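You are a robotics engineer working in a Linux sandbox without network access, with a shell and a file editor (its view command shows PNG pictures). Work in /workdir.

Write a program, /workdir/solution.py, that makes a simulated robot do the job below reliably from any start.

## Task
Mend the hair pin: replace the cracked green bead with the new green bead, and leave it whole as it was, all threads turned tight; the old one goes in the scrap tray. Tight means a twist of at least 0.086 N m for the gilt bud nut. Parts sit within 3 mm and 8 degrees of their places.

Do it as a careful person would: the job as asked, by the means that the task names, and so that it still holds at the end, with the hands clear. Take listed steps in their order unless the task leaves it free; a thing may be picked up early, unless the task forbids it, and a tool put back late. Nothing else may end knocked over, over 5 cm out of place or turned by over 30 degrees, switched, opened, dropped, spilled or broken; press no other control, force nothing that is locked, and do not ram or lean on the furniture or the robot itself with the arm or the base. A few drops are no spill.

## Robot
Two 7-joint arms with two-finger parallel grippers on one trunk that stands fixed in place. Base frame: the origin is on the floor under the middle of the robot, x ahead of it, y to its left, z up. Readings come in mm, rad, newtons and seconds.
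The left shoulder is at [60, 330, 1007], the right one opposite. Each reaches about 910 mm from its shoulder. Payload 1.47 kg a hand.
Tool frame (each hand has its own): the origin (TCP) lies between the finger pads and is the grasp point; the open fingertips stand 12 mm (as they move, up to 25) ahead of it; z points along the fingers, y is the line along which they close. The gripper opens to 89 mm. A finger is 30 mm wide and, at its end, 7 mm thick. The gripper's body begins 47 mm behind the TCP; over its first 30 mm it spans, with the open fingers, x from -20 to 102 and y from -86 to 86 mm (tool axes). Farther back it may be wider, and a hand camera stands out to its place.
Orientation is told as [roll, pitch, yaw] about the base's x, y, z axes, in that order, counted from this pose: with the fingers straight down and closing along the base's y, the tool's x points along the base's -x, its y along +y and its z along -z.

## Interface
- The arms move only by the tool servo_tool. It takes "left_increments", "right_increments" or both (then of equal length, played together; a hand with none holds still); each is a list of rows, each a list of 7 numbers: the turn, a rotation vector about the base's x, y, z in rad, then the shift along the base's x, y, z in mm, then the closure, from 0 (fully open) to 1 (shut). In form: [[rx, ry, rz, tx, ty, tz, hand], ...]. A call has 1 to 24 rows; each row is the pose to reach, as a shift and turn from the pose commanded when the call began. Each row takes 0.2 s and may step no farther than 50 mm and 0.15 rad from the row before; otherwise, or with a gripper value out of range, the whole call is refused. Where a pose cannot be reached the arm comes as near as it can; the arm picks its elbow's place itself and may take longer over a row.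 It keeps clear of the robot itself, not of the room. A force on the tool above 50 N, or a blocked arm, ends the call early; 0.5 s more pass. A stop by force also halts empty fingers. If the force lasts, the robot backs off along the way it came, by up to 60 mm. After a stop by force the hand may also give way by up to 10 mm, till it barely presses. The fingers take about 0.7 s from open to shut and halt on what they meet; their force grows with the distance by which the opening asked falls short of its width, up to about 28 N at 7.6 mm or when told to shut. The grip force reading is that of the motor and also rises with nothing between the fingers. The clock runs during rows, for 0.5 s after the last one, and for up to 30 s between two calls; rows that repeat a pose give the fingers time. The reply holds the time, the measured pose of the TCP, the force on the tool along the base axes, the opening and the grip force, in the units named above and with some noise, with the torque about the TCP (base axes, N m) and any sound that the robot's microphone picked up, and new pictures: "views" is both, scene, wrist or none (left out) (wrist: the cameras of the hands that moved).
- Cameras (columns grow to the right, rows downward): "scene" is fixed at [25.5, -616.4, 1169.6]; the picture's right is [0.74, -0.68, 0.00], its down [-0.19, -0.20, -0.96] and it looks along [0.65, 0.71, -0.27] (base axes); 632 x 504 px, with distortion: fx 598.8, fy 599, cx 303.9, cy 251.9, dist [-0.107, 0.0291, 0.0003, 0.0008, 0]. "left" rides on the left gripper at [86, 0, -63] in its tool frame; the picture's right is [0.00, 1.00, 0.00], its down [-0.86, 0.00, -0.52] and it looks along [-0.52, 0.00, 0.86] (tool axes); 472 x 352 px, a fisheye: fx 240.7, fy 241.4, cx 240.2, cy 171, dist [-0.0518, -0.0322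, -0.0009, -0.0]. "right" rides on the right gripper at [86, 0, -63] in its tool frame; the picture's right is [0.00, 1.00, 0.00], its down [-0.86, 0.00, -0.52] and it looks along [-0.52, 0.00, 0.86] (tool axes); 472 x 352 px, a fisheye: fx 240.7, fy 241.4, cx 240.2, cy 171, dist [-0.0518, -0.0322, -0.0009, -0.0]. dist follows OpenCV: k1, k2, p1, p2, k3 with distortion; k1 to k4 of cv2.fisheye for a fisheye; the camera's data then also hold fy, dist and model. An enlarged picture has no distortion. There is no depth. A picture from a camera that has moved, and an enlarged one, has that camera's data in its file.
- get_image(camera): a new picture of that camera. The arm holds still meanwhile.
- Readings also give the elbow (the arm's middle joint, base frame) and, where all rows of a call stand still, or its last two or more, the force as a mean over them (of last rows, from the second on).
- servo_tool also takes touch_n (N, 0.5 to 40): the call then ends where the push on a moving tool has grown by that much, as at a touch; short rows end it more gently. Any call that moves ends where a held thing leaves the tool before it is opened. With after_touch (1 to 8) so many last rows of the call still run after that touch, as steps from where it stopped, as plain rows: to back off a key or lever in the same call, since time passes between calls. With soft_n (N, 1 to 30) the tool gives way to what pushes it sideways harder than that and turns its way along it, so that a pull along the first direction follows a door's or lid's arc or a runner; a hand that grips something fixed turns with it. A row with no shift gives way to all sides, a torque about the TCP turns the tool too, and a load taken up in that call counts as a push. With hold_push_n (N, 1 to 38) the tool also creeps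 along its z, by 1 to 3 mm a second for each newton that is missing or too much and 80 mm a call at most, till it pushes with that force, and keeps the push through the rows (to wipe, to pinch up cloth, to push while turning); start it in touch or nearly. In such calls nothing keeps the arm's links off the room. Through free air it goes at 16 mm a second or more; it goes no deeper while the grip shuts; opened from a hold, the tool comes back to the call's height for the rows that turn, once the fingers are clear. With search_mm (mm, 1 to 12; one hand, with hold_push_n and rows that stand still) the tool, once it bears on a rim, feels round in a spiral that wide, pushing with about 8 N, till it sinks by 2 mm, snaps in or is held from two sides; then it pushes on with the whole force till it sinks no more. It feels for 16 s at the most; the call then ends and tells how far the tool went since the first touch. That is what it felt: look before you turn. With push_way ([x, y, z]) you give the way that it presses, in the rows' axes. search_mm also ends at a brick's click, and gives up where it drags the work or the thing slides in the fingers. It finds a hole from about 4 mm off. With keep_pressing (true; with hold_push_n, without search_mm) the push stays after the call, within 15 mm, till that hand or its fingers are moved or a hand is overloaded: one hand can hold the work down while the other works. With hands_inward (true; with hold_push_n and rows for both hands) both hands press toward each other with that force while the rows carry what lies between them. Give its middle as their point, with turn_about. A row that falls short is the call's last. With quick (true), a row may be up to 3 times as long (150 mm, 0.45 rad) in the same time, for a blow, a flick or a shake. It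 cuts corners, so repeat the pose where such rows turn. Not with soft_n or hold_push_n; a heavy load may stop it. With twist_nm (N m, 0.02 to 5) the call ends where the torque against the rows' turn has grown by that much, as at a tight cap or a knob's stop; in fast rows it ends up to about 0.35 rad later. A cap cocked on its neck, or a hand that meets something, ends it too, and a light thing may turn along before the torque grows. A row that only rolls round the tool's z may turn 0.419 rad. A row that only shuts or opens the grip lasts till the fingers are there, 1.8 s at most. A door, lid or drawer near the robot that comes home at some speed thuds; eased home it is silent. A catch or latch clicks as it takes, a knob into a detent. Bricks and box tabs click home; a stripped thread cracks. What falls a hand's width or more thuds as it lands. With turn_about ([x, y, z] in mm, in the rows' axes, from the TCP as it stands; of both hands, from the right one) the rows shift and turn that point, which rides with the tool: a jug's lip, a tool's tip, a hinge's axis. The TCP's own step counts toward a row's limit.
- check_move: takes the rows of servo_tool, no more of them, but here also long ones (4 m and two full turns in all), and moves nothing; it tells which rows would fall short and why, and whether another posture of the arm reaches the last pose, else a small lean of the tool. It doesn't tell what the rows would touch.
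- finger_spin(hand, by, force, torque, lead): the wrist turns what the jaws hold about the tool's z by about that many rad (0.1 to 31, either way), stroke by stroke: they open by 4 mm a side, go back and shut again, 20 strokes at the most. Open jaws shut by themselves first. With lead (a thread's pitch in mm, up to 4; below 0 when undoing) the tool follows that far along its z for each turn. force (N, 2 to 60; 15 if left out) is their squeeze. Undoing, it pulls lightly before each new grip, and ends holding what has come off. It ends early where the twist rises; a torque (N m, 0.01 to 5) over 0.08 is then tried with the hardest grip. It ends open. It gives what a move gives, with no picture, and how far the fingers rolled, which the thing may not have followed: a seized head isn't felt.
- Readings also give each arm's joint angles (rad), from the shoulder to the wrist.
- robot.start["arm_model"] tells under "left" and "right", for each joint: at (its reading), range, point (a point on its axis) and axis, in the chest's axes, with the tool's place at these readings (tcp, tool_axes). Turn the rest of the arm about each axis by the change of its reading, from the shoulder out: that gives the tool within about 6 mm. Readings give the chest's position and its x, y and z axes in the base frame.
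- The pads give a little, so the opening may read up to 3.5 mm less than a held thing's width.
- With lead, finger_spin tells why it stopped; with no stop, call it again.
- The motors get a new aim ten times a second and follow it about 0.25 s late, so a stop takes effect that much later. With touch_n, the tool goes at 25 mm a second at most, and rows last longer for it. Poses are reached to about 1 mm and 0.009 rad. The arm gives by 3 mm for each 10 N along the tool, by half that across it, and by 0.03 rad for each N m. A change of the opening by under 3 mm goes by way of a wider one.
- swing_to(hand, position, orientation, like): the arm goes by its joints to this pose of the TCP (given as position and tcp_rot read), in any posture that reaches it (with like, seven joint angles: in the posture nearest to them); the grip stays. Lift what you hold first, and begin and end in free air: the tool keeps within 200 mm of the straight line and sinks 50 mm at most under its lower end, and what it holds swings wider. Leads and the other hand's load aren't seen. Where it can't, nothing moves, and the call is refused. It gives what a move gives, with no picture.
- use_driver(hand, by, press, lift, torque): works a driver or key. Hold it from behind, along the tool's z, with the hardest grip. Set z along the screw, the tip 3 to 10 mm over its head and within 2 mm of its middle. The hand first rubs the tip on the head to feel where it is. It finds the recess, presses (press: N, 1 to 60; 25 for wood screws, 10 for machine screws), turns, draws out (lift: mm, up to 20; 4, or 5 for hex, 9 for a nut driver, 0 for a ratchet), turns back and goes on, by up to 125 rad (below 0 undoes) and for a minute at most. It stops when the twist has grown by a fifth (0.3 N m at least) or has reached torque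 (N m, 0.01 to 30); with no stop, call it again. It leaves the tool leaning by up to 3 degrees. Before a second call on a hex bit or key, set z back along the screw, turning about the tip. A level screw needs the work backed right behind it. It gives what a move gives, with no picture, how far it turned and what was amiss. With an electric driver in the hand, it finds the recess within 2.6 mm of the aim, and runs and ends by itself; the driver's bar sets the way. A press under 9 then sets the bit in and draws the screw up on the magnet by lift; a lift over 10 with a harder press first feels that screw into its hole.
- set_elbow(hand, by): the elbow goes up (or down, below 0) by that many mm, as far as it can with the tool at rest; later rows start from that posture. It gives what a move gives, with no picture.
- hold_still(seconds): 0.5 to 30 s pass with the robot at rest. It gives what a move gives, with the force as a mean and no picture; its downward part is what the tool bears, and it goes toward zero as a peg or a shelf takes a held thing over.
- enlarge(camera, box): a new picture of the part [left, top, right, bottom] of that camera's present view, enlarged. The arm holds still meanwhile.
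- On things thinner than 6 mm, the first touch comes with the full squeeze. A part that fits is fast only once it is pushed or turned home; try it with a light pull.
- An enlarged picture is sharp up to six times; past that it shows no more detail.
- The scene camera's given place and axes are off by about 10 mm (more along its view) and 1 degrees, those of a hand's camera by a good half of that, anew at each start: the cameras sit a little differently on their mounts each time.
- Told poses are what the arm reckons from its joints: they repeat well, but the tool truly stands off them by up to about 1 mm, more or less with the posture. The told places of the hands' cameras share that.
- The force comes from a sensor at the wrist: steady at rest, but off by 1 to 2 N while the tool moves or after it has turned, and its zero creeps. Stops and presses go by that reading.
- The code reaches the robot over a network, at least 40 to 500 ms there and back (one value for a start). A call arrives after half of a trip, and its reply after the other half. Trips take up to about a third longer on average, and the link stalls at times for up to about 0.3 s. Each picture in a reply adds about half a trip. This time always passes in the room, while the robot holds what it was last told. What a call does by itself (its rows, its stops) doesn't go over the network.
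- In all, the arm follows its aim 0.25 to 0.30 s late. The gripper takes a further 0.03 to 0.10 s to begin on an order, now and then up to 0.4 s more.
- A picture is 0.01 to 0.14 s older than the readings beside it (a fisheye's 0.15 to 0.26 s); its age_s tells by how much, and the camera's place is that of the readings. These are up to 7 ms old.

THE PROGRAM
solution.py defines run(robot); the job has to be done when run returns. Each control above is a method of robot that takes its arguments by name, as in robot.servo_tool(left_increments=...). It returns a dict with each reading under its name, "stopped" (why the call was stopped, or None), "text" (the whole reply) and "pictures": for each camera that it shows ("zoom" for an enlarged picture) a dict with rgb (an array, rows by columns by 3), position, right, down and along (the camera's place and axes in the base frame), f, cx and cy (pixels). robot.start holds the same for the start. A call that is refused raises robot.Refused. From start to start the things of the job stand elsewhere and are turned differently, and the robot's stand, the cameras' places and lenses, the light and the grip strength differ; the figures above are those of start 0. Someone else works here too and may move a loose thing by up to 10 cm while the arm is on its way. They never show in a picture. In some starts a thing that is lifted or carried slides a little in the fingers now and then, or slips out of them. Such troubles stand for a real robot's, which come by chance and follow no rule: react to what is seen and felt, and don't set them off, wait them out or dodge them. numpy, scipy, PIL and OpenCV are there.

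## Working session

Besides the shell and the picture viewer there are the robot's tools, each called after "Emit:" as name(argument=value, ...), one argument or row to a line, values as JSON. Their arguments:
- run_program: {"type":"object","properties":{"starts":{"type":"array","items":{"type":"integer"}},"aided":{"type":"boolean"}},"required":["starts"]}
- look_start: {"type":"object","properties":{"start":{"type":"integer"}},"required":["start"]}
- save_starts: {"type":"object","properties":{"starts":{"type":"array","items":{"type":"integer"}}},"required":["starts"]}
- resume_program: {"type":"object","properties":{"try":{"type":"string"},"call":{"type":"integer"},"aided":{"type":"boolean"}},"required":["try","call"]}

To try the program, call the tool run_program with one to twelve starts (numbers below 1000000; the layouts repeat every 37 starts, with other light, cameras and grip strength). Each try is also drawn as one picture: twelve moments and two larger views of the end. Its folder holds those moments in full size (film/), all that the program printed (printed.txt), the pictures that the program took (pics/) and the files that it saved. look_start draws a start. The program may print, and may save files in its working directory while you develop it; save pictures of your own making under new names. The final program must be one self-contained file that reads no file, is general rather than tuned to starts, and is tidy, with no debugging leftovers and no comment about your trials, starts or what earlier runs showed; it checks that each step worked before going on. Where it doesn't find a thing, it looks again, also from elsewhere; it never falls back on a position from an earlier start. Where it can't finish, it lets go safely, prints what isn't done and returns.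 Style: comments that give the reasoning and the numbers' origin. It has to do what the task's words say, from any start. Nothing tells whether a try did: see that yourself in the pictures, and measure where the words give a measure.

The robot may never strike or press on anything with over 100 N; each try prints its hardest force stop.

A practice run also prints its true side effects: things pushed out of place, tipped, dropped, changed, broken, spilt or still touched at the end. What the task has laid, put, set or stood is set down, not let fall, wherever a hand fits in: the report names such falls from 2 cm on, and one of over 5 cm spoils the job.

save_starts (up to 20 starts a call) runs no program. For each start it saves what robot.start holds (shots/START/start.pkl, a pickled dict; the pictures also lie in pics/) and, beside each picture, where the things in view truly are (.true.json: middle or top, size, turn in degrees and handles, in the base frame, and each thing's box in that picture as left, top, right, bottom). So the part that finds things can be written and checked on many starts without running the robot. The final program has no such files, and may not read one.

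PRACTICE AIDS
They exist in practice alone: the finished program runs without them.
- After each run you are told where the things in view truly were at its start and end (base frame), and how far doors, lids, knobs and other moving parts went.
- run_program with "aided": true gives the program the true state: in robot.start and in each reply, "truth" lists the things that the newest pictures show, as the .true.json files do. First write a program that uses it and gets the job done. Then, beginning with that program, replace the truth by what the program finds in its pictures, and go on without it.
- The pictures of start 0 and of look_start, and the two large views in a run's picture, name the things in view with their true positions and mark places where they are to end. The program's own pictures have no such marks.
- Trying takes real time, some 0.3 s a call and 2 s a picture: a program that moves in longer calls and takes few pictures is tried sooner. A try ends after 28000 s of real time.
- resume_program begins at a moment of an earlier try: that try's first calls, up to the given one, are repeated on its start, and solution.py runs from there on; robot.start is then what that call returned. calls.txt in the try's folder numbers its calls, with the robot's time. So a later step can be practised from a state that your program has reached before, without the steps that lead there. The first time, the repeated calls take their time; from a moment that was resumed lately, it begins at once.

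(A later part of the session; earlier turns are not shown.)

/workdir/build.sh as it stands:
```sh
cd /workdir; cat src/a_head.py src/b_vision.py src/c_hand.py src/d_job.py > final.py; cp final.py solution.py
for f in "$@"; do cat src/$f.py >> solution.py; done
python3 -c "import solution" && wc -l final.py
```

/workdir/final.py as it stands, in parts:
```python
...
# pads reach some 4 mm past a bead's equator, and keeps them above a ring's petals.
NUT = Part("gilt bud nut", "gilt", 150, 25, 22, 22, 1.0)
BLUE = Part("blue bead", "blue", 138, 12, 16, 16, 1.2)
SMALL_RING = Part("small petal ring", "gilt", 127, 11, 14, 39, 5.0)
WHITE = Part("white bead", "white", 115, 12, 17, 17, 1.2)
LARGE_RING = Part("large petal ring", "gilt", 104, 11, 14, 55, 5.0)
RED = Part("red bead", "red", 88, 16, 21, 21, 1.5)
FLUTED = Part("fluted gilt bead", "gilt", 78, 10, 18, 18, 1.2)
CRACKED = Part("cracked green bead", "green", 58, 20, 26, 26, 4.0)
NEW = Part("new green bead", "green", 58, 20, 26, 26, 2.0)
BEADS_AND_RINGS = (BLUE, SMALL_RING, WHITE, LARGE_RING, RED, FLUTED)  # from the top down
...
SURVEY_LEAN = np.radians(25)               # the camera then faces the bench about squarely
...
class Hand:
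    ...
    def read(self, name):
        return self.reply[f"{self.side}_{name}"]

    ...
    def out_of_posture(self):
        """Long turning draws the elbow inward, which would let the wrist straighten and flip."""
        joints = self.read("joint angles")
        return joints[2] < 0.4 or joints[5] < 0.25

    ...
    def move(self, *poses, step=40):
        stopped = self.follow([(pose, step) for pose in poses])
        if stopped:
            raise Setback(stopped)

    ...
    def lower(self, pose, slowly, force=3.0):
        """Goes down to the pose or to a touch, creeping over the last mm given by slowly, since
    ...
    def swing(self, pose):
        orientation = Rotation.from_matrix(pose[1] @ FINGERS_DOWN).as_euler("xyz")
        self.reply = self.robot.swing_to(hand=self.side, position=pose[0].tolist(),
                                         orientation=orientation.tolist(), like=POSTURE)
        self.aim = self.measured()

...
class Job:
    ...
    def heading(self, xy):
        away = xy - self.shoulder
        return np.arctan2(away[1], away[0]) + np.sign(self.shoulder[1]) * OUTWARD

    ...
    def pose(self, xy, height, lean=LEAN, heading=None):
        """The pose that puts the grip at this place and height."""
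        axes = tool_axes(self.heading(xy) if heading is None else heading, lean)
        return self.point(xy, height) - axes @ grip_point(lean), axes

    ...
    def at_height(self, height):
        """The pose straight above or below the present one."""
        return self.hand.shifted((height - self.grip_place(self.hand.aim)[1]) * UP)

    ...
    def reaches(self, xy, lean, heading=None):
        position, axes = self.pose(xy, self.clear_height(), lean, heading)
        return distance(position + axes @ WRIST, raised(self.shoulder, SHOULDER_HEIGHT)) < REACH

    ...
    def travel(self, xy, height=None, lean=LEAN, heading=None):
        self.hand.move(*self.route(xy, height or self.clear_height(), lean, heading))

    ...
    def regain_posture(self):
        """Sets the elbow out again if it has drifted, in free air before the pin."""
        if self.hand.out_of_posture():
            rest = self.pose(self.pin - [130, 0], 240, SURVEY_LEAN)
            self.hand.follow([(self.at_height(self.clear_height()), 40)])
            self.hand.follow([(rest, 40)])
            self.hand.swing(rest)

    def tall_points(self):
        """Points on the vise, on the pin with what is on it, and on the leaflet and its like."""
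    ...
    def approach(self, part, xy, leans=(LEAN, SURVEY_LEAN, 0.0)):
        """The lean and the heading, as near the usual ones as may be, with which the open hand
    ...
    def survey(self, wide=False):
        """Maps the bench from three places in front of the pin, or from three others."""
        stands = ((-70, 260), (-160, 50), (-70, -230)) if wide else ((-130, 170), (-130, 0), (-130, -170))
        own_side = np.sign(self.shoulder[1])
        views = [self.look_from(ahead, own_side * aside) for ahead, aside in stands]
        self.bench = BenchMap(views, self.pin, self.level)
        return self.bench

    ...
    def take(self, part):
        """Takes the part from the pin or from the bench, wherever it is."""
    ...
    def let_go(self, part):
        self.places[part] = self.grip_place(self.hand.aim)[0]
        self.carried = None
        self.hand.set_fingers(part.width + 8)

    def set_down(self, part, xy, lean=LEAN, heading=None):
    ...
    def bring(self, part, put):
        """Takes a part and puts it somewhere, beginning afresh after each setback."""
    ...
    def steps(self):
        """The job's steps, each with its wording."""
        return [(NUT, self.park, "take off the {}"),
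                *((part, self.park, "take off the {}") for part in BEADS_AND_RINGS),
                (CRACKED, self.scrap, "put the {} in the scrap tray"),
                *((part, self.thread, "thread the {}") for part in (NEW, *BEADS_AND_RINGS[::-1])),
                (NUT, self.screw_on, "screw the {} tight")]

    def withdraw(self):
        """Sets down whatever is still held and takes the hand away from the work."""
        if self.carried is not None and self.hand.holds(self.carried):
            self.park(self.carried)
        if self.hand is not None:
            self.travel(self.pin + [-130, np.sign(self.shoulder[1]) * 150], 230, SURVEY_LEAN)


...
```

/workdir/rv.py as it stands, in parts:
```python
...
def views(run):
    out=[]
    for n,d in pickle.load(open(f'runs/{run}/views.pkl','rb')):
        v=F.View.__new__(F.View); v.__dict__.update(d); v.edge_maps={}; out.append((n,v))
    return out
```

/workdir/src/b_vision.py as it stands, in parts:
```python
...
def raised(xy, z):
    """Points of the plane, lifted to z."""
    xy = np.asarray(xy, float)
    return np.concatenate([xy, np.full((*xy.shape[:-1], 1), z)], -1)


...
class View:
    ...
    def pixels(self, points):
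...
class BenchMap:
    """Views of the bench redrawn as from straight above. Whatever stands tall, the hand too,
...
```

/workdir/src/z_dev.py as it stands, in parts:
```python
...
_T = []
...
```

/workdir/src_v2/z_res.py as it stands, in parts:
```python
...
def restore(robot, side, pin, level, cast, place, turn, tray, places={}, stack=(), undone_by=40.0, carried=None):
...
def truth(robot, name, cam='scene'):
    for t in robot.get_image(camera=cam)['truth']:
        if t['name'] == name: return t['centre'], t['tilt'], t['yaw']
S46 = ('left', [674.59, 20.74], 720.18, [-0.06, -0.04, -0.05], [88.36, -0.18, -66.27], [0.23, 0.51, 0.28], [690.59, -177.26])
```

```bash
cd /workdir; d=$(ls -d runs/* | tail -1); grep -v "set_fingers\|approach\| truth \|swing\|free_spot\|take(\|bring(\|locate\|fit_level\|788.0" $d/trace.txt | sed 's/stopped in.*//; s/<a>//; s/gilt bud //' | cut -c1-130 | head -100
```

```text
10 594s lower(([582.8, 150.16, 739.27] )) -> 4.83 ([583.5, 150.2, 744.1] F [0.5, 0.2, 0.4] 21.60 
LAID ([584.0, 151.0, 728.0], 127, -96.0)
20 613s find_lying(nut [600.67, 150.23, 720.18]) -> ([586.86, 151.01] (2.22 -3.14)) 
23 616s find_lying(nut [586.86, 151.01, 720.18]) -> ([587.26, 150.87] (2.22 -3.14)) 
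26 626s roll_to(-2.37) -> None (-0.72 1.11 1.61 1.71 -1.10 1.54 -2.15)
29 638s lower(([578.76, 150.87, 751.68] )) -> 0.12 ([578.7, 150.6, 751.8] F [-0.1, 0.4, 0.0] 31.70 )
33 647s roll_to(0.83) -> None (-0.67 0.73 1.29 1.75 -0.73 1.25 0.64)
35 653s lower(([623.24, 195.95, 747.26] )) -> 5.54 ([623.7, 196.0, 752.8] F [0.1, -0.1, 0.0] 21.60 
37 655s stand_up(nut [587.26, 150.87] 2.22 -3.14) -> True 
41 666s find_lying(nut [629.09, 196.83, 720.18]) -> ([630.29, 198.07] (1.57 0.10)) 
43 671s roll_to(0.73) -> None (-0.56 0.76 1.10 1.53 -0.69 1.29 0.74)
46 683s lower(([644.02, 199.52, 749.25] )) -> -0.25 ([643.6, 199.4, 749.0] F [0.2, 0.2, -0.1] 31.90 )
49 687s roll_to(0.79) -> None (-0.37 0.90 1.01 1.18 -0.61 1.59 0.78)
51 695s lower(([595.29, 132.07, 742.25] )) -> 3.25 ([596.1, 132.2, 745.5] F [0.3, -0.1, 0.2] 21.60 
53 697s stand_up(nut [630.29, 198.07] 1.57 0.10) -> True 
63 725s lower(([607.8, 133.2, 746.68] )) -> 0.32 ([607.6, 133.2, 747.0] F [-0.1, 0.3, 0.3] 31.90 )
PARKED ([608.0, 133.0, 733.0], 0, 103.0)
```

```bash
cd /workdir && cat > src/x5.py <<'EOF'
def _run(robot):
    j = restore(robot, *S46, stack=(*BEADS_AND_RINGS, NEW), carried=NUT, places={CRACKED: [691, -177]}); h = j.hand
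    j.survey(); j.overview = j.bench
    for part, xy, lean, hd in ((NUT, [600, 230], 66, -50), (BLUE, [720, 330], -25, 20), (SMALL_RING, [725, 200], 50, 25), (WHITE, [570, 100], -30, -60),
                               (LARGE_RING, [590, -180], 50, 0), (RED, [570, 330], -30, 40), (FLUTED, [550, 170], -38, 0), (NEW, [716, -40], 25, -70)):
        if j.carried is None: j.regain_posture(); j.take(part)
        if part is BLUE: xy = [560, 400]
        j.travel(np.array(xy, float), 50, np.radians(lean), np.radians(hd)); h.lower(j.at_height(-5), slowly=30); j.let_go(part); h.move(j.at_height(60))
        _T.append('LAID %s' % (truth(robot, part.name, 'left'),))
    for part, put, _ in j.steps()[8:]:
        j.bring(part, put); _T.append('DONE %s' % (truth(robot, part.name, 'left'),))
    j.withdraw()
EOF
sh build.sh z_dev z_res x5
```

```text
1169 final.py
```

Emit:
resume_program(
  try="009_start46",
  call=217,
  aided=true,
)

```text
start 46: the program crashed; ended at 608 s after 21 calls; force stops 0; side effects: pin blue is still touched; picture: runs/019_start46/film.png
truly, at the start (base frame, mm): gilt foot cup middle [675.0, 20.0, 773.0], turned -90.0 degrees; new green bead middle [673.0, 319.0, 730.0], turned -165.0 degrees; fluted gilt bead middle [675.0, 20.0, 803.0], turned -90.0 degrees; red bead middle [675.0, 20.0, 816.0], turned -90.0 degrees; large petal ring middle [675.0, 20.0, 829.0], turned -90.0 degrees; white bead middle [675.0, 20.0, 841.0], turned -90.0 degrees; small petal ring middle [675.0, 20.0, 852.0], turned -90.0 degrees; blue bead middle [675.0, 20.0, 864.0], turned -90.0 degrees; gilt bud nut middle [675.0, 20.0, 882.0], turned -90.0 degrees; cracked green bead middle [675.0, 20.0, 788.0], turned -90.0 degrees; pin scrap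 top [690.0, -180.0, 724.0], turned -90.0 degrees
truly, at the end (base frame, mm): gilt foot cup middle [675.0, 20.0, 773.0], turned -89.0 degrees; new green bead middle [675.0, 20.0, 788.0], turned 159.0 degrees; fluted gilt bead middle [675.0, 20.0, 803.0], turned -86.0 degrees; red bead middle [675.0, 20.0, 816.0], turned -89.0 degrees; large petal ring middle [675.0, 20.0, 829.0], turned -90.0 degrees; white bead middle [675.0, 20.0, 841.0], turned -89.0 degrees; small petal ring middle [675.0, 20.0, 852.0], turned -89.0 degrees; blue bead middle [624.0, 170.0, 891.0], turned -80.0 degrees; gilt bud nut middle [588.0, 244.0, 728.0], turned -146.0 degrees; cracked green bead middle [691.0, -177.0, 734.0], turned -98.0 degrees; pin scrap top [690.0, -180.0, 724.0], turned -90.0 degrees; hair pin leaflet middle [847.0, 25.0, 853.0], turned -91.0 degrees; iron wire spool middle [815.0, 310.0, 738.0], turned -90.0 degrees; copper wire spool middle [810.0, 395.0, 738.0], turned -90.0 degrees; steel casting flask middle [705.0, 485.0, 795.0], turned -90.0 degrees; polish tin middle [890.0, 390.0, 740.0], turned -90.0 degrees
truly, parts that move: vice screw bar turns from 0 (shut) to 200 (open) degrees: 0 at the start, 0 to 0 on the way, 0 at the end
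Traceback (most recent call last):
  File "solution.py", line 1222, in run
    try: _run(_R[0])
         ~~~~^^^^^^^
  File "solution.py", line 1253, in _run
    j.travel(np.array(xy, float), 50, np.radians(lean), np.radians(hd)); h.lower(j.at_height(-5), slowly=30); j.let_go(part); h.move(j.at_height(60))
    ~~~~~~~~^^^^^^^^^^^^^^^^^^^^^^^^^^^^^^^^^^^^^^^^^^^^^^^^^^^^^^^^^^^
  File "solution.py", line 676, in travel
    self.hand.move(*self.route(xy, height or self.clear_height(), lean, heading))
    ~~~~~~~~~~~~~~^^^^^^^^^^^^^^^^^^^^^^^^^^^^^^^^^^^^^^^^^^^^^^^^^^^^^^^^^^^^^^^
  File "solution.py", line 513, in move
    raise Setback(stopped)
<run_path>.Setback: the arm fell short of its aim
```

```bash
cd /workdir; d=$(ls -d runs/* | tail -1); grep "LAID\|DONE\|!!\|RAISED\|find_ly\|stand_up\|press_and\|held_down\|spin" $d/trace.txt | sed 's/stopped in.*//; s/<a>//; s/gilt bud //' | cut -c1-130 | head -70
```

```text
LAID ([588.0, 244.0, 728.0], 127, -146.0)
21 !! left hand out of reach, approached as far as the arm can: row 5 (row 5: joint 3, 5 at its end (1 is at the shoulder); short 
```

```bash
cd /workdir && cut -c1-400 runs/019_start46/trace.txt | tail -12; cat runs/009*/trace.txt | grep "bring(.*None" | sed 's/.*None (//; s/)//' | python3 -c "
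import sys,numpy as np
a=np.array([list(map(float,l.split())) for l in sys.stdin]); print(np.percentile(a,[0,5,50,95,100],axis=0).round(2))"
```

```text
10 594s lower(([589.0, 243.32, 739.25] <a>)) -> 4.95 ([589.2, 243.3, 744.2] F [-0.1, 0.0, 1.0] 21.60 stopped in row 7 (left hand): the force on the tool changed )
11 595s set_fingers(30) -> None ([589.2, 243.4, 744.1] F [-0.4, 0.0, 0.6] 29.50 )
LAID ([588.0, 244.0, 728.0], 127, -146.0)
15 600s fit_level(<a> [674.59, 20.74, 858.18] 4) -> ([674.82, 20.58, 858.18] 0.70) 
15 600s seen_on_pin(blue bead) -> True 
18 604s lower(([664.73, 21.55, 887.26] <a>)) -> 0.24 ([664.8, 21.5, 887.5] F [0.0, 0.4, -0.3] 25.70 )
19 605s set_fingers(0) -> None ([664.8, 20.8, 887.6] F [-0.2, -1.2, -0.2] 16.10 )
20 607s take(blue bead) -> None 
21 !! left hand out of reach, approached as far as the arm can: row 5 (row 5: joint 3, 5 at its end (1 is at the shoulder); short by 25.0 mm and 0.105 rad)
[[-1.77 -0.67 -0.1   1.03 -2.29 -0.07 -0.2 ]
 [-0.63  0.48 -0.02  1.27 -2.24  0.5   0.37]
 [-0.1   0.6   0.76  1.84 -1.83  0.69  1.74]
 [ 0.33  1.17  1.06  2.18  0.02  0.8   2.23]
 [ 0.47  1.28  2.2   2.32  0.98  0.9   2.37]]
```

```bash
cd /workdir && cat > src/x6.py <<'EOF'
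def _run(robot):
    j = restore(robot, *S46, stack=(*BEADS_AND_RINGS, NEW), carried=NUT, places={CRACKED: [691, -177]}); h = j.hand
    j.set_down(NUT, np.array([628., 228]), 0.0)
    rest = j.pose(j.pin - [130, 0], 240, SURVEY_LEAN)
    J = lambda: ' '.join('%5.2f' % a for a in h.read('joint angles'))
    h.move(j.at_height(200), rest)
    for xy in ([716, -40], [716, 90], [560, 330], [570, -200], [700, 400]):
        for lean, sw in ((50, -20), (50, 50), (25, -100), (25, -50), (25, 50), (0, -100), (66, 0)):
            xy = np.array(xy, float); hd = j.heading(xy) + np.radians(sw); ln = np.radians(lean)
            if not j.reaches(xy, ln, hd): continue
            try:
                if h.out_of_posture(): _T.append('REGAIN')
                j.regain_posture(); j.travel(j.pin); j.travel(xy); a = J(); j.travel(xy, None, ln, hd); b = J(); j.travel(np.array([600., 150]), None, ln); j.travel(np.array([600., 150]), 40); j.travel(j.pin)
                _T.append('K %s %d %4d | %s | %s | %s' % (xy, lean, sw, a, b, J()))
            except Setback as e:
                _T.append('K %s %d %4d FAIL %s' % (xy, lean, sw, J())); h.swing(rest)
EOF
sh build.sh z_dev z_res x6
```

```text
1169 final.py
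```

Emit:
resume_program(
  try="009_start46",
  call=217,
)

```text
start 46: the program ran to its end; ended at 939 s after 165 calls; force stops 0; side effects: none; picture: runs/020_start46/film.png
truly, at the start (base frame, mm): gilt foot cup middle [675.0, 20.0, 773.0], turned -90.0 degrees; new green bead middle [673.0, 319.0, 730.0], turned -165.0 degrees; fluted gilt bead middle [675.0, 20.0, 803.0], turned -90.0 degrees; red bead middle [675.0, 20.0, 816.0], turned -90.0 degrees; large petal ring middle [675.0, 20.0, 829.0], turned -90.0 degrees; white bead middle [675.0, 20.0, 841.0], turned -90.0 degrees; small petal ring middle [675.0, 20.0, 852.0], turned -90.0 degrees; blue bead middle [675.0, 20.0, 864.0], turned -90.0 degrees; gilt bud nut middle [675.0, 20.0, 882.0], turned -90.0 degrees; cracked green bead middle [675.0, 20.0, 788.0], turned -90.0 degrees; pin scrap top [690.0, -180.0, 724.0], turned -90.0 degrees
truly, at the end (base frame, mm): gilt foot cup middle [675.0, 20.0, 773.0], turned -89.0 degrees; new green bead middle [675.0, 20.0, 788.0], turned 159.0 degrees; fluted gilt bead middle [675.0, 20.0, 803.0], turned -86.0 degrees; red bead middle [675.0, 20.0, 816.0], turned -89.0 degrees; large petal ring middle [675.0, 20.0, 829.0], turned -90.0 degrees; white bead middle [675.0, 20.0, 841.0], turned -89.0 degrees; small petal ring middle [675.0, 20.0, 852.0], turned -89.0 degrees; blue bead middle [675.0, 20.0, 864.0], turned -90.0 degrees; gilt bud nut middle [627.0, 228.0, 732.0], turned -67.0 degrees; cracked green bead middle [691.0, -177.0, 734.0], turned -98.0 degrees; pin scrap top [690.0, -180.0, 724.0], turned -90.0 degrees; hair pin leaflet middle [847.0, 25.0, 853.0], turned -91.0 degrees; scrap tray middle [690.0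, -180.0, 730.0], turned -90.0 degrees; iron wire spool middle [815.0, 310.0, 738.0], turned -90.0 degrees; steel wire spool middle [815.0, -275.0, 738.0], turned -90.0 degrees; brass wire spool middle [895.0, -265.0, 738.0], turned -90.0 degrees
truly, parts that move: vice screw bar turns from 0 (shut) to 200 (open) degrees: 0 at the start, 0 to 0 on the way, 0 at the end
```

```bash
cd /workdir; d=$(ls -d runs/* | tail -1); grep "^K\|REGAIN\|!!" $d/trace.txt | cut -c1-170
```

```text
K [716. -40.] 50  -20 |  0.05  0.74  0.67  1.56 -1.62  0.61  1.55 | -0.11  0.78  0.71  1.58 -1.59  0.28  1.19 | -0.12  0.55  0.73  1.84 -1.70  0.57  1.73
K [716. -40.] 25  -50 |  0.02  0.75  0.72  1.56 -1.65  0.63  1.55 | -0.11  1.11  1.13  1.10 -0.88  1.00 -0.19 | -0.27  0.63  0.93  1.85 -1.77  0.67  1.70
K [716. -40.] 66    0 | -0.07  0.82  0.88  1.57 -1.74  0.74  1.54 | -0.04  0.77  0.80  1.70 -2.22  0.78  2.02 | -0.20  0.59  0.83  1.84 -1.74  0.62  1.71
K [716.  90.] 50  -20 | -0.26  0.59  0.78  1.80 -1.72  0.60  1.69 | -0.41  0.65  0.79  1.80 -1.79  0.26  1.42 | -0.24  0.61  0.89  1.85 -1.76  0.65  1.71
K [716.  90.] 50   50 | -0.30  0.62  0.83  1.80 -1.73  0.63  1.68 |  0.23  0.93  0.71  1.16 -1.42  1.54  1.97 | -0.23  0.61  0.88  1.85 -1.76  0.65  1.70
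K [716.  90.] 25  -50 | -0.29  0.62  0.83  1.80 -1.73  0.63  1.68 | -0.50  1.00  1.21  1.46 -0.92  0.90 -0.07 | -0.28  0.64  0.95  1.85 -1.77  0.69  1.69
K [716.  90.] 25   50 | -0.35  0.66  0.92  1.80 -1.76  0.69  1.67 |  0.07  0.97  0.85  1.01 -1.11  1.47  1.73 | -0.37  0.73  1.09  1.85 -1.84  0.79  1.66
K [716.  90.] 66    0 | -0.43  0.73  1.03  1.81 -1.83  0.76  1.66 | -0.41  0.70  1.00  1.95 -2.29  0.88  2.09 | -0.34  0.70  1.04  1.85 -1.83  0.75  1.68
K [560. 330.] 50  -20 | -1.05 -0.19  1.02  2.47 -1.85  0.16  2.20 | -0.70 -0.05  0.69  2.33 -3.04  0.02  3.08 | -0.23  0.61  0.88  1.85 -1.75  0.64  1.71
K [560. 330.] 50   50 | -0.66 -0.13  0.66  2.48 -1.83  0.25  2.15 | -0.48  0.31  0.91  2.09 -1.17  1.33  2.27 | -0.27  0.64  0.94  1.85 -1.77  0.68  1.70
K [560. 330.] 25 -100 | -0.79 -0.14  0.78  2.48 -1.84  0.22  2.16 | -0.55  0.72  0.56  1.32 -3.05 -1.14  1.63 |  0.89  0.48 -0.50  1.86 -1.22  0.12  1.62
REGAIN
K [560. 330.] 25  -50 | -0.77 -0.14  0.76  2.48 -1.83  0.23  2.16 |  0.55 -0.04 -0.59  2.37  0.43  0.46 -0.88 |  0.86  0.48 -0.47  1.86 -1.26  0.13  1.65
REGAIN
K [560. 330.] 25   50 | -0.78 -0.14  0.77  2.48 -1.83  0.23  2.15 | -0.70  0.18  0.90  2.08 -0.70  1.01  1.85 | -0.22  0.60  0.87  1.85 -1.75  0.65  1.71
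K [560. 330.] 0 -100 | -0.66 -0.12  0.65  2.48 -1.84  0.25  2.16 |  0.16  0.15 -0.17  2.01  0.03  0.98 -1.39 |  0.81  0.47 -0.41  1.86 -1.32  0.16  1.68
REGAIN
K [560. 330.] 66    0 | -0.78 -0.13  0.77  2.48 -1.82  0.23  2.15 | -0.74 -0.15  0.89  2.58 -2.28  0.56  2.71 | -0.27  0.64  0.94  1.85 -1.78  0.69  1.69
K [ 570. -200.] 50  -20 |  0.13  0.82  0.97  1.65 -1.80  0.77  1.58 | -0.04  0.89  1.02  1.67 -1.78  0.44  1.21 | -0.30  0.66  0.98  1.85 -1.80  0.71  1.69
K [ 570. -200.] 25  -50 |  0.10  0.85  1.03  1.65 -1.82  0.81  1.56 |  0.07  1.18  1.32  1.22 -1.07  1.05 -0.09 | -0.36  0.72  1.08  1.85 -1.84  0.78  1.67
K [ 570. -200.] 66    0 |  0.06  0.91  1.10  1.66 -1.88  0.86  1.55 |  0.07  0.85  1.03  1.80 -2.30  0.91  1.96 | -0.33  0.69  1.02  1.85 -1.81  0.73  1.68
K [700. 400.] 50  -20 | -0.85  0.45  0.87  2.01 -1.75  0.58  1.80 | -1.00  0.50  0.88  1.99 -1.96  0.22  1.64 | -0.33  0.69  1.02  1.85 -1.80  0.74  1.67
K [700. 400.] 50   50 | -0.88  0.46  0.90  2.01 -1.77  0.59  1.81 | -0.36  0.77  0.79  1.48 -1.39  1.53  2.10 | -0.33  0.69  1.02  1.85 -1.82  0.74  1.68
K [700. 400.] 25 -100 | -0.87  0.46  0.89  2.01 -1.77  0.58  1.80 | -1.02  1.15  1.40  1.35 -0.74  1.27 -1.05 | -0.27  0.64  0.94  1.85 -1.78  0.69  1.70
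K [700. 400.] 25  -50 | -0.77  0.41  0.76  2.01 -1.74  0.52  1.83 | -1.13  0.84  1.22  1.74 -0.82  0.76 -0.06 | -0.27  0.63  0.93  1.85 -1.77  0.68  1.70
K [700. 400.] 25   50 | -0.75  0.40  0.74  2.01 -1.73  0.51  1.82 | -0.50  0.71  0.76  1.41 -0.95  1.30  1.81 | -0.30  0.67  0.99  1.85 -1.80  0.71  1.69
K [700. 400.] 0 -100 | -0.84  0.44  0.85  2.01 -1.76  0.56  1.81 | -0.74  0.96  1.13  1.22 -0.84  1.44 -0.96 | -0.25  0.62  0.90  1.85 -1.75  0.66  1.69
K [700. 400.] 66    0 | -0.70  0.39  0.68  2.01 -1.73  0.49  1.84 | -0.64  0.37  0.68  2.12 -2.24  0.71  2.35 | -0.23  0.61  0.89  1.85 -1.76  0.65  1.71
```

```bash
cd /workdir && cat > t6.py <<'EOF'
import numpy as np, final as F, rv, time
V=dict(rv.views('009_start46'))
j=F.Job(None); j.pin=np.array([675.,20.]); j.level=720.; j.shoulder=np.array([60.,330]); j.tray=np.array([690,-178.])
j.bench=F.BenchMap([V[n] for n in V if n<=11],j.pin,j.level)
for part,stack in ((F.NEW,[]),(F.BLUE,[*F.BEADS_AND_RINGS[1:],F.NEW])):
    j.stack=stack; t=time.time(); T=j.tall_points(); j.tall_points=lambda:T
    print(len(T))
    for x in range(745,560,-20):
        print(x,''.join('P' if abs(x-675)<40 and abs(y-20)<60 else (lambda w:'#' if not w else {50:'.',25:'o',0:'0'}[round(np.degrees(w[0]))])(j.approach(part,np.array([x,y],float))) for y in range(500,-380,-20)))
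    print(time.time()-t); del j.tall_points
EOF
timeout 550 python3 t6.py; sed -i 's/(NUT, \[600, 230\], 66, -50)/(NUT, [600, 230], 66, 50)/; s/xy = \[560, 400\]/xy = [570, 400]/; s/\[570, 100\], -30, -60/[570, 100], -30, 60/' src/x5.py; sh build.sh z_dev z_res x5
```

```text
1765
745 ............o........oo#####.........#######
725 .....................oo#####..........######
705 .........o............PPPPP............#####
685 .........oo.........0#PPPPP.............####
665 .......o0...........0.PPPPP..............###
645 ......................PPPPP..............###
625 .........................................###
605 ..........................................##
585 ............................................
565 ............................................
10.666407346725464
3093
745 .....................o######.........#######
725 ....................oo######..........######
705 .........o...........#PPPPP............#####
685 ........o.o...........PPPPP.............####
665 .......o..............PPPPP..............###
645 ......................PPPPP..............###
625 .........................................###
605 ..........................................##
585 ............................................
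565 ............................................
15.206803560256958
1169 final.py
```

Emit:
resume_program(
  try="009_start46",
  call=217,
  aided=true,
)

```text
start 46: the program crashed; ended at 611 s after 21 calls; force stops 0; side effects: wax flask is still touched; pin blue is still touched; picture: runs/021_start46/film.png
truly, at the start (base frame, mm): gilt foot cup middle [675.0, 20.0, 773.0], turned -90.0 degrees; new green bead middle [673.0, 319.0, 730.0], turned -165.0 degrees; fluted gilt bead middle [675.0, 20.0, 803.0], turned -90.0 degrees; red bead middle [675.0, 20.0, 816.0], turned -90.0 degrees; large petal ring middle [675.0, 20.0, 829.0], turned -90.0 degrees; white bead middle [675.0, 20.0, 841.0], turned -90.0 degrees; small petal ring middle [675.0, 20.0, 852.0], turned -90.0 degrees; blue bead middle [675.0, 20.0, 864.0], turned -90.0 degrees; gilt bud nut middle [675.0, 20.0, 882.0], turned -90.0 degrees; cracked green bead middle [675.0, 20.0, 788.0], turned -90.0 degrees; pin scrap top [690.0, -180.0, 724.0], turned -90.0 degrees
truly, at the end (base frame, mm): gilt foot cup middle [675.0, 20.0, 773.0], turned -89.0 degrees; new green bead middle [675.0, 20.0, 788.0], turned 159.0 degrees; fluted gilt bead middle [675.0, 20.0, 803.0], turned -86.0 degrees; red bead middle [675.0, 20.0, 816.0], turned -89.0 degrees; large petal ring middle [675.0, 20.0, 829.0], turned -90.0 degrees; white bead middle [675.0, 20.0, 841.0], turned -89.0 degrees; small petal ring middle [675.0, 20.0, 852.0], turned -89.0 degrees; blue bead middle [580.0, 399.0, 809.0], turned -67.0 degrees; gilt bud nut middle [589.0, 217.0, 728.0], turned -46.0 degrees; cracked green bead middle [691.0, -177.0, 734.0], turned -98.0 degrees; pin scrap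 top [690.0, -180.0, 724.0], turned -90.0 degrees; steel casting flask middle [714.0, 488.0, 796.0], turned -89.0 degrees; card splash collar middle [620.0, 605.0, 742.0], turned -90.0 degrees; copper wire spool middle [810.0, 395.0, 738.0], turned -90.0 degrees; iron wire spool middle [815.0, 310.0, 738.0], turned -90.0 degrees; polish tin middle [890.0, 390.0, 740.0], turned -90.0 degrees
truly, parts that move: vice screw bar turns from 0 (shut) to 200 (open) degrees: 0 at the start, 0 to 0 on the way, 0 at the end
Traceback (most recent call last):
  File "solution.py", line 1222, in run
    try: _run(_R[0])
         ~~~~^^^^^^^
  File "solution.py", line 1253, in _run
    j.travel(np.array(xy, float), 50, np.radians(lean), np.radians(hd)); h.lower(j.at_height(-5), slowly=30); j.let_go(part); h.move(j.at_height(60))
    ~~~~~~~~^^^^^^^^^^^^^^^^^^^^^^^^^^^^^^^^^^^^^^^^^^^^^^^^^^^^^^^^^^^
  File "solution.py", line 676, in travel
    self.hand.move(*self.route(xy, height or self.clear_height(), lean, heading))
    ~~~~~~~~~~~~~~^^^^^^^^^^^^^^^^^^^^^^^^^^^^^^^^^^^^^^^^^^^^^^^^^^^^^^^^^^^^^^^
  File "solution.py", line 513, in move
    raise Setback(stopped)
<run_path>.Setback: the arm fell short of its aim
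```

```bash
cd /workdir; d=$(ls -d runs/* | tail -1); grep "LAID\|DONE\|!!\|RAISED\|find_ly\|stand_up\|press_and\|held_down\|spin" $d/trace.txt | sed 's/stopped in.*//; s/<a>//; s/gilt bud //' | cut -c1-130 | head -70
```

```text
LAID ([589.0, 217.0, 728.0], 127, -46.0)
```

```bash
cd /workdir && cat > t7.py <<'EOF'
import numpy as np, final as F, rv, cv2
rows=[]
for run,pin,ns in (('009_start46',20,range(0,12)),('012_start46',20,range(50,56)),('009_start45',120,range(167,173)),('009_start47',-80,range(0,12))):
    V=dict(rv.views(run)); b=F.BenchMap([V[n] for n in V if n in ns and V[n].fisheye],np.array([675.,pin]),720.)
    P=F.raised(b.plane,720.)
    v=max(b.views,key=lambda v:v.position[1])
    im=cv2.remap(v.rgb,v.pixels(P).astype(np.float32),None,1)
    rows.append(np.hstack([im[::-1,::-1],np.dstack([b.bare*255,np.uint8(b.wood*255),np.uint8(b.wood*255)])[::-1,::-1]]))
cv2.imwrite('pics/map.png',np.vstack(rows)[...,::-1])
EOF
python3 t7.py
```

```text
(no output)
```

View /workdir/pics/map.png

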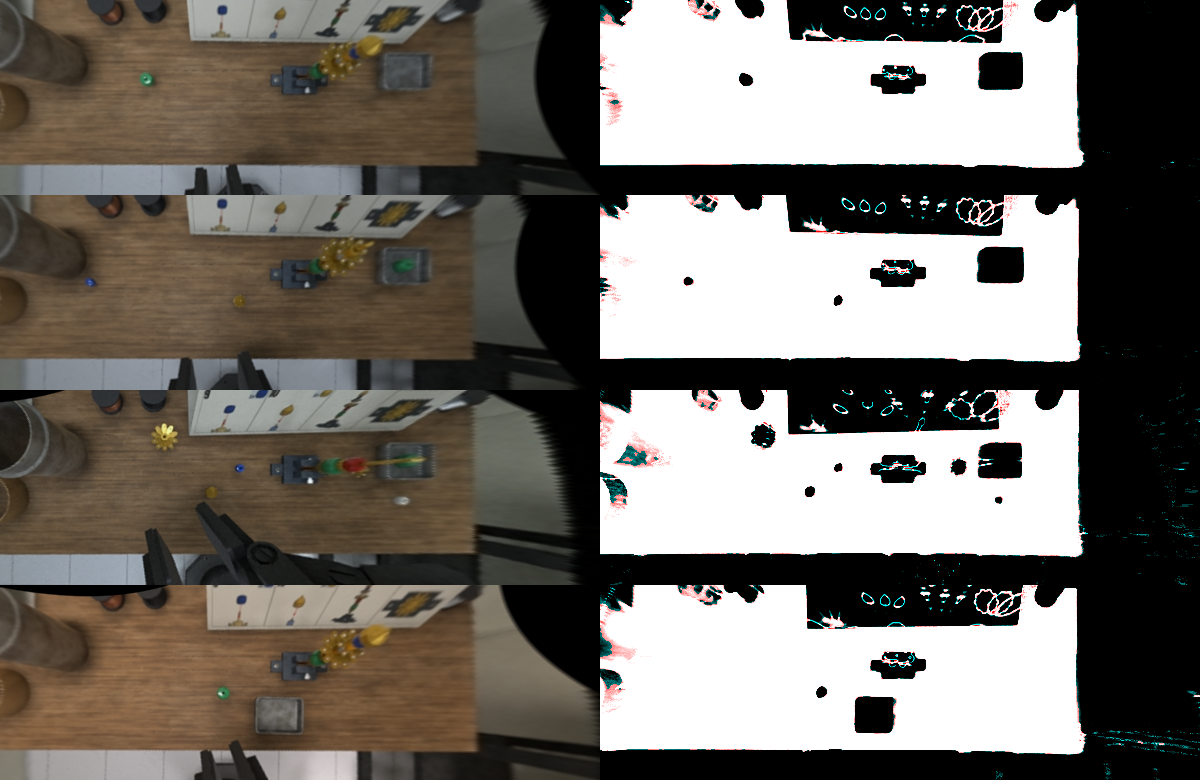

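```bash
cd /workdir; ls; ls src; cat build.sh; wc -l src/*.py; cat src/a_head.py
```

```text
build.sh
cal0.pkl
cal0.py
cal1.py
cal2.py
cal3.pkl
cal3.py
dat.py
e1.py
e2.py
e3.py
e3b.py
e4.py
ed.py
final.py
fits.py
kin.py
lib0.py
lib1.py
mont.py
p1.py
p2.py
p3.py
p4.py
p5.py
pics
runs
rv.py
shots
solution.py
src
src_v2
start0
sv.py
t1.py
t2.py
t3.py
t4.py
t5.py
t6.py
t7.py
t_vis.py
tr.py
v.py
vis.py
a_head.py
b_vision.py
c_hand.py
d_job.py
x1.py
x2.py
x3.py
x4.py
x5.py
x6.py
z_dev.py
z_res.py
cd /workdir; cat src/a_head.py src/b_vision.py src/c_hand.py src/d_job.py > final.py; cp final.py solution.py
for f in "$@"; do cat src/$f.py >> solution.py; done
python3 -c "import solution" && wc -l final.py
   83 src/a_head.py
  322 src/b_vision.py
  215 src/c_hand.py
  549 src/d_job.py
   19 src/x1.py
   11 src/x2.py
   21 src/x3.py
   11 src/x4.py
   12 src/x5.py
   16 src/x6.py
   55 src/z_dev.py
   21 src/z_res.py
 1335 total
"""Mends the hair pin.

One arm unscrews the bud nut, lifts the parts off the pin one by one and stands them on the
bench, puts the cracked bead in the scrap tray, threads the new bead and the other parts back
in their old order and turns the nut tight.

Beads are handled with the hand leaning by 50 degrees. The hand's camera then looks straight
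down on the fingers' lowest corners, which do the gripping, so a part, its bore and the pin
all show as circles right at the grip. Lengths are in mm; heights count from the bench top.
"""
from dataclasses import dataclass

import cv2
import numpy as np
from scipy.ndimage import gaussian_filter, maximum_filter
from scipy.spatial.transform import Rotation


@dataclass(frozen=True)
class Part:
    name: str
    colour: str
    seat: float    # height of its underside when it is on the pin
    height: float
    width: float   # diameter where it is gripped
    span: float    # greatest diameter
    lift: float    # how far above its underside the fingers end


# Sizes as measured in the hand camera's pictures and between the fingers. The lift lets the
# pads reach some 4 mm past a bead's equator, and keeps them above a ring's petals.
NUT = Part("gilt bud nut", "gilt", 150, 25, 22, 22, 1.0)
BLUE = Part("blue bead", "blue", 138, 12, 16, 16, 1.2)
SMALL_RING = Part("small petal ring", "gilt", 127, 11, 14, 39, 5.0)
WHITE = Part("white bead", "white", 115, 12, 17, 17, 1.2)
LARGE_RING = Part("large petal ring", "gilt", 104, 11, 14, 55, 5.0)
RED = Part("red bead", "red", 88, 16, 21, 21, 1.5)
FLUTED = Part("fluted gilt bead", "gilt", 78, 10, 18, 18, 1.2)
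CRACKED = Part("cracked green bead", "green", 58, 20, 26, 26, 4.0)
NEW = Part("new green bead", "green", 58, 20, 26, 26, 2.0)
BEADS_AND_RINGS = (BLUE, SMALL_RING, WHITE, LARGE_RING, RED, FLUTED)  # from the top down

# The pearls or flutes by which a part shows how it is turned: their number, their distance
# from its axis, their height, and the half angle of their rounding that shows.
KNOBS = {SMALL_RING: (8, 15.5, 5, np.pi), LARGE_RING: (10, 20.7, 5, np.pi), FLUTED: (12, 8.0, 5, 0.9)}
KNOB_RADIUS = 1.2

PIN_TIP = 159.0
VISE_TOP = 36.0
BORE_RADIUS, CHAMFER_RADIUS = 2.35, 3.4
COLLAR_FOOT, COLLAR_RIM = 3.2, 12.0  # the nut's bud stands on a fluted collar
NUT_PROFILE = ((5, 0), (11.2, COLLAR_FOOT), (11.2, COLLAR_RIM), (3, 21.3), (1, 25))  # radius, height
ON_SIDE, ON_BUD = np.radians(90), np.radians(127)  # the tilts at which a fallen nut comes to rest
THREAD_LENGTH, THREAD_LEAD = 6.0, 1.0
TIGHT = 0.13  # N m: half as much again as the 0.086 asked for, to outweigh the sensor's error
TRAY_LENGTH, TRAY_WIDTH, TRAY_RIM, TRAY_FLOOR = 90.0, 70.0, 20.0, 4.0

UP = np.array([0.0, 0.0, 1.0])
FINGERS_DOWN = np.diag([-1.0, 1.0, -1.0])  # the tool's axes at roll = pitch = yaw = 0
FULL_OPENING = 89.7
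FINGERTIP = np.array([0.0, 0.0, 25.5])     # tool frame, at the openings used for gripping
CORNER = np.array([-15.0, 0.0, 25.5])      # the fingertip's corner away from the camera
LEAN = np.radians(50)                      # puts the camera, at [86, 0, -63], over CORNER
SURVEY_LEAN = np.radians(25)               # the camera then faces the bench about squarely
FLATTEST_LEAN = np.radians(66)             # the gripper's body still clears the bench
BACK_LEAN = np.radians(-12)                # the fingers' front corners just clear the bench
HOVER = 40.0                               # clear of all that stands on the bench
WRIST = np.array([0.0, 0.0, -247.0])       # tool frame
SHOULDER_HEIGHT, REACH = 1007.0, 690.0     # the wrist this far out leaves the elbow bent
ROLL_STOP = 2.9                            # rad: just short of the last joint's stops
TRIES = 6

# With the elbow out and the hand pointing a little outward of the line from the shoulder, the
# wrist stays bent, away from its singular pose, over the whole bench. The arms mirror each
# other, so the same angles serve both.
POSTURE = [-0.9, 0.55, 1.6, 2.1, -1.0, 0.9, 1.1]
OUTWARD = np.radians(22)


class Setback(Exception):
    """A step did not work."""
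```

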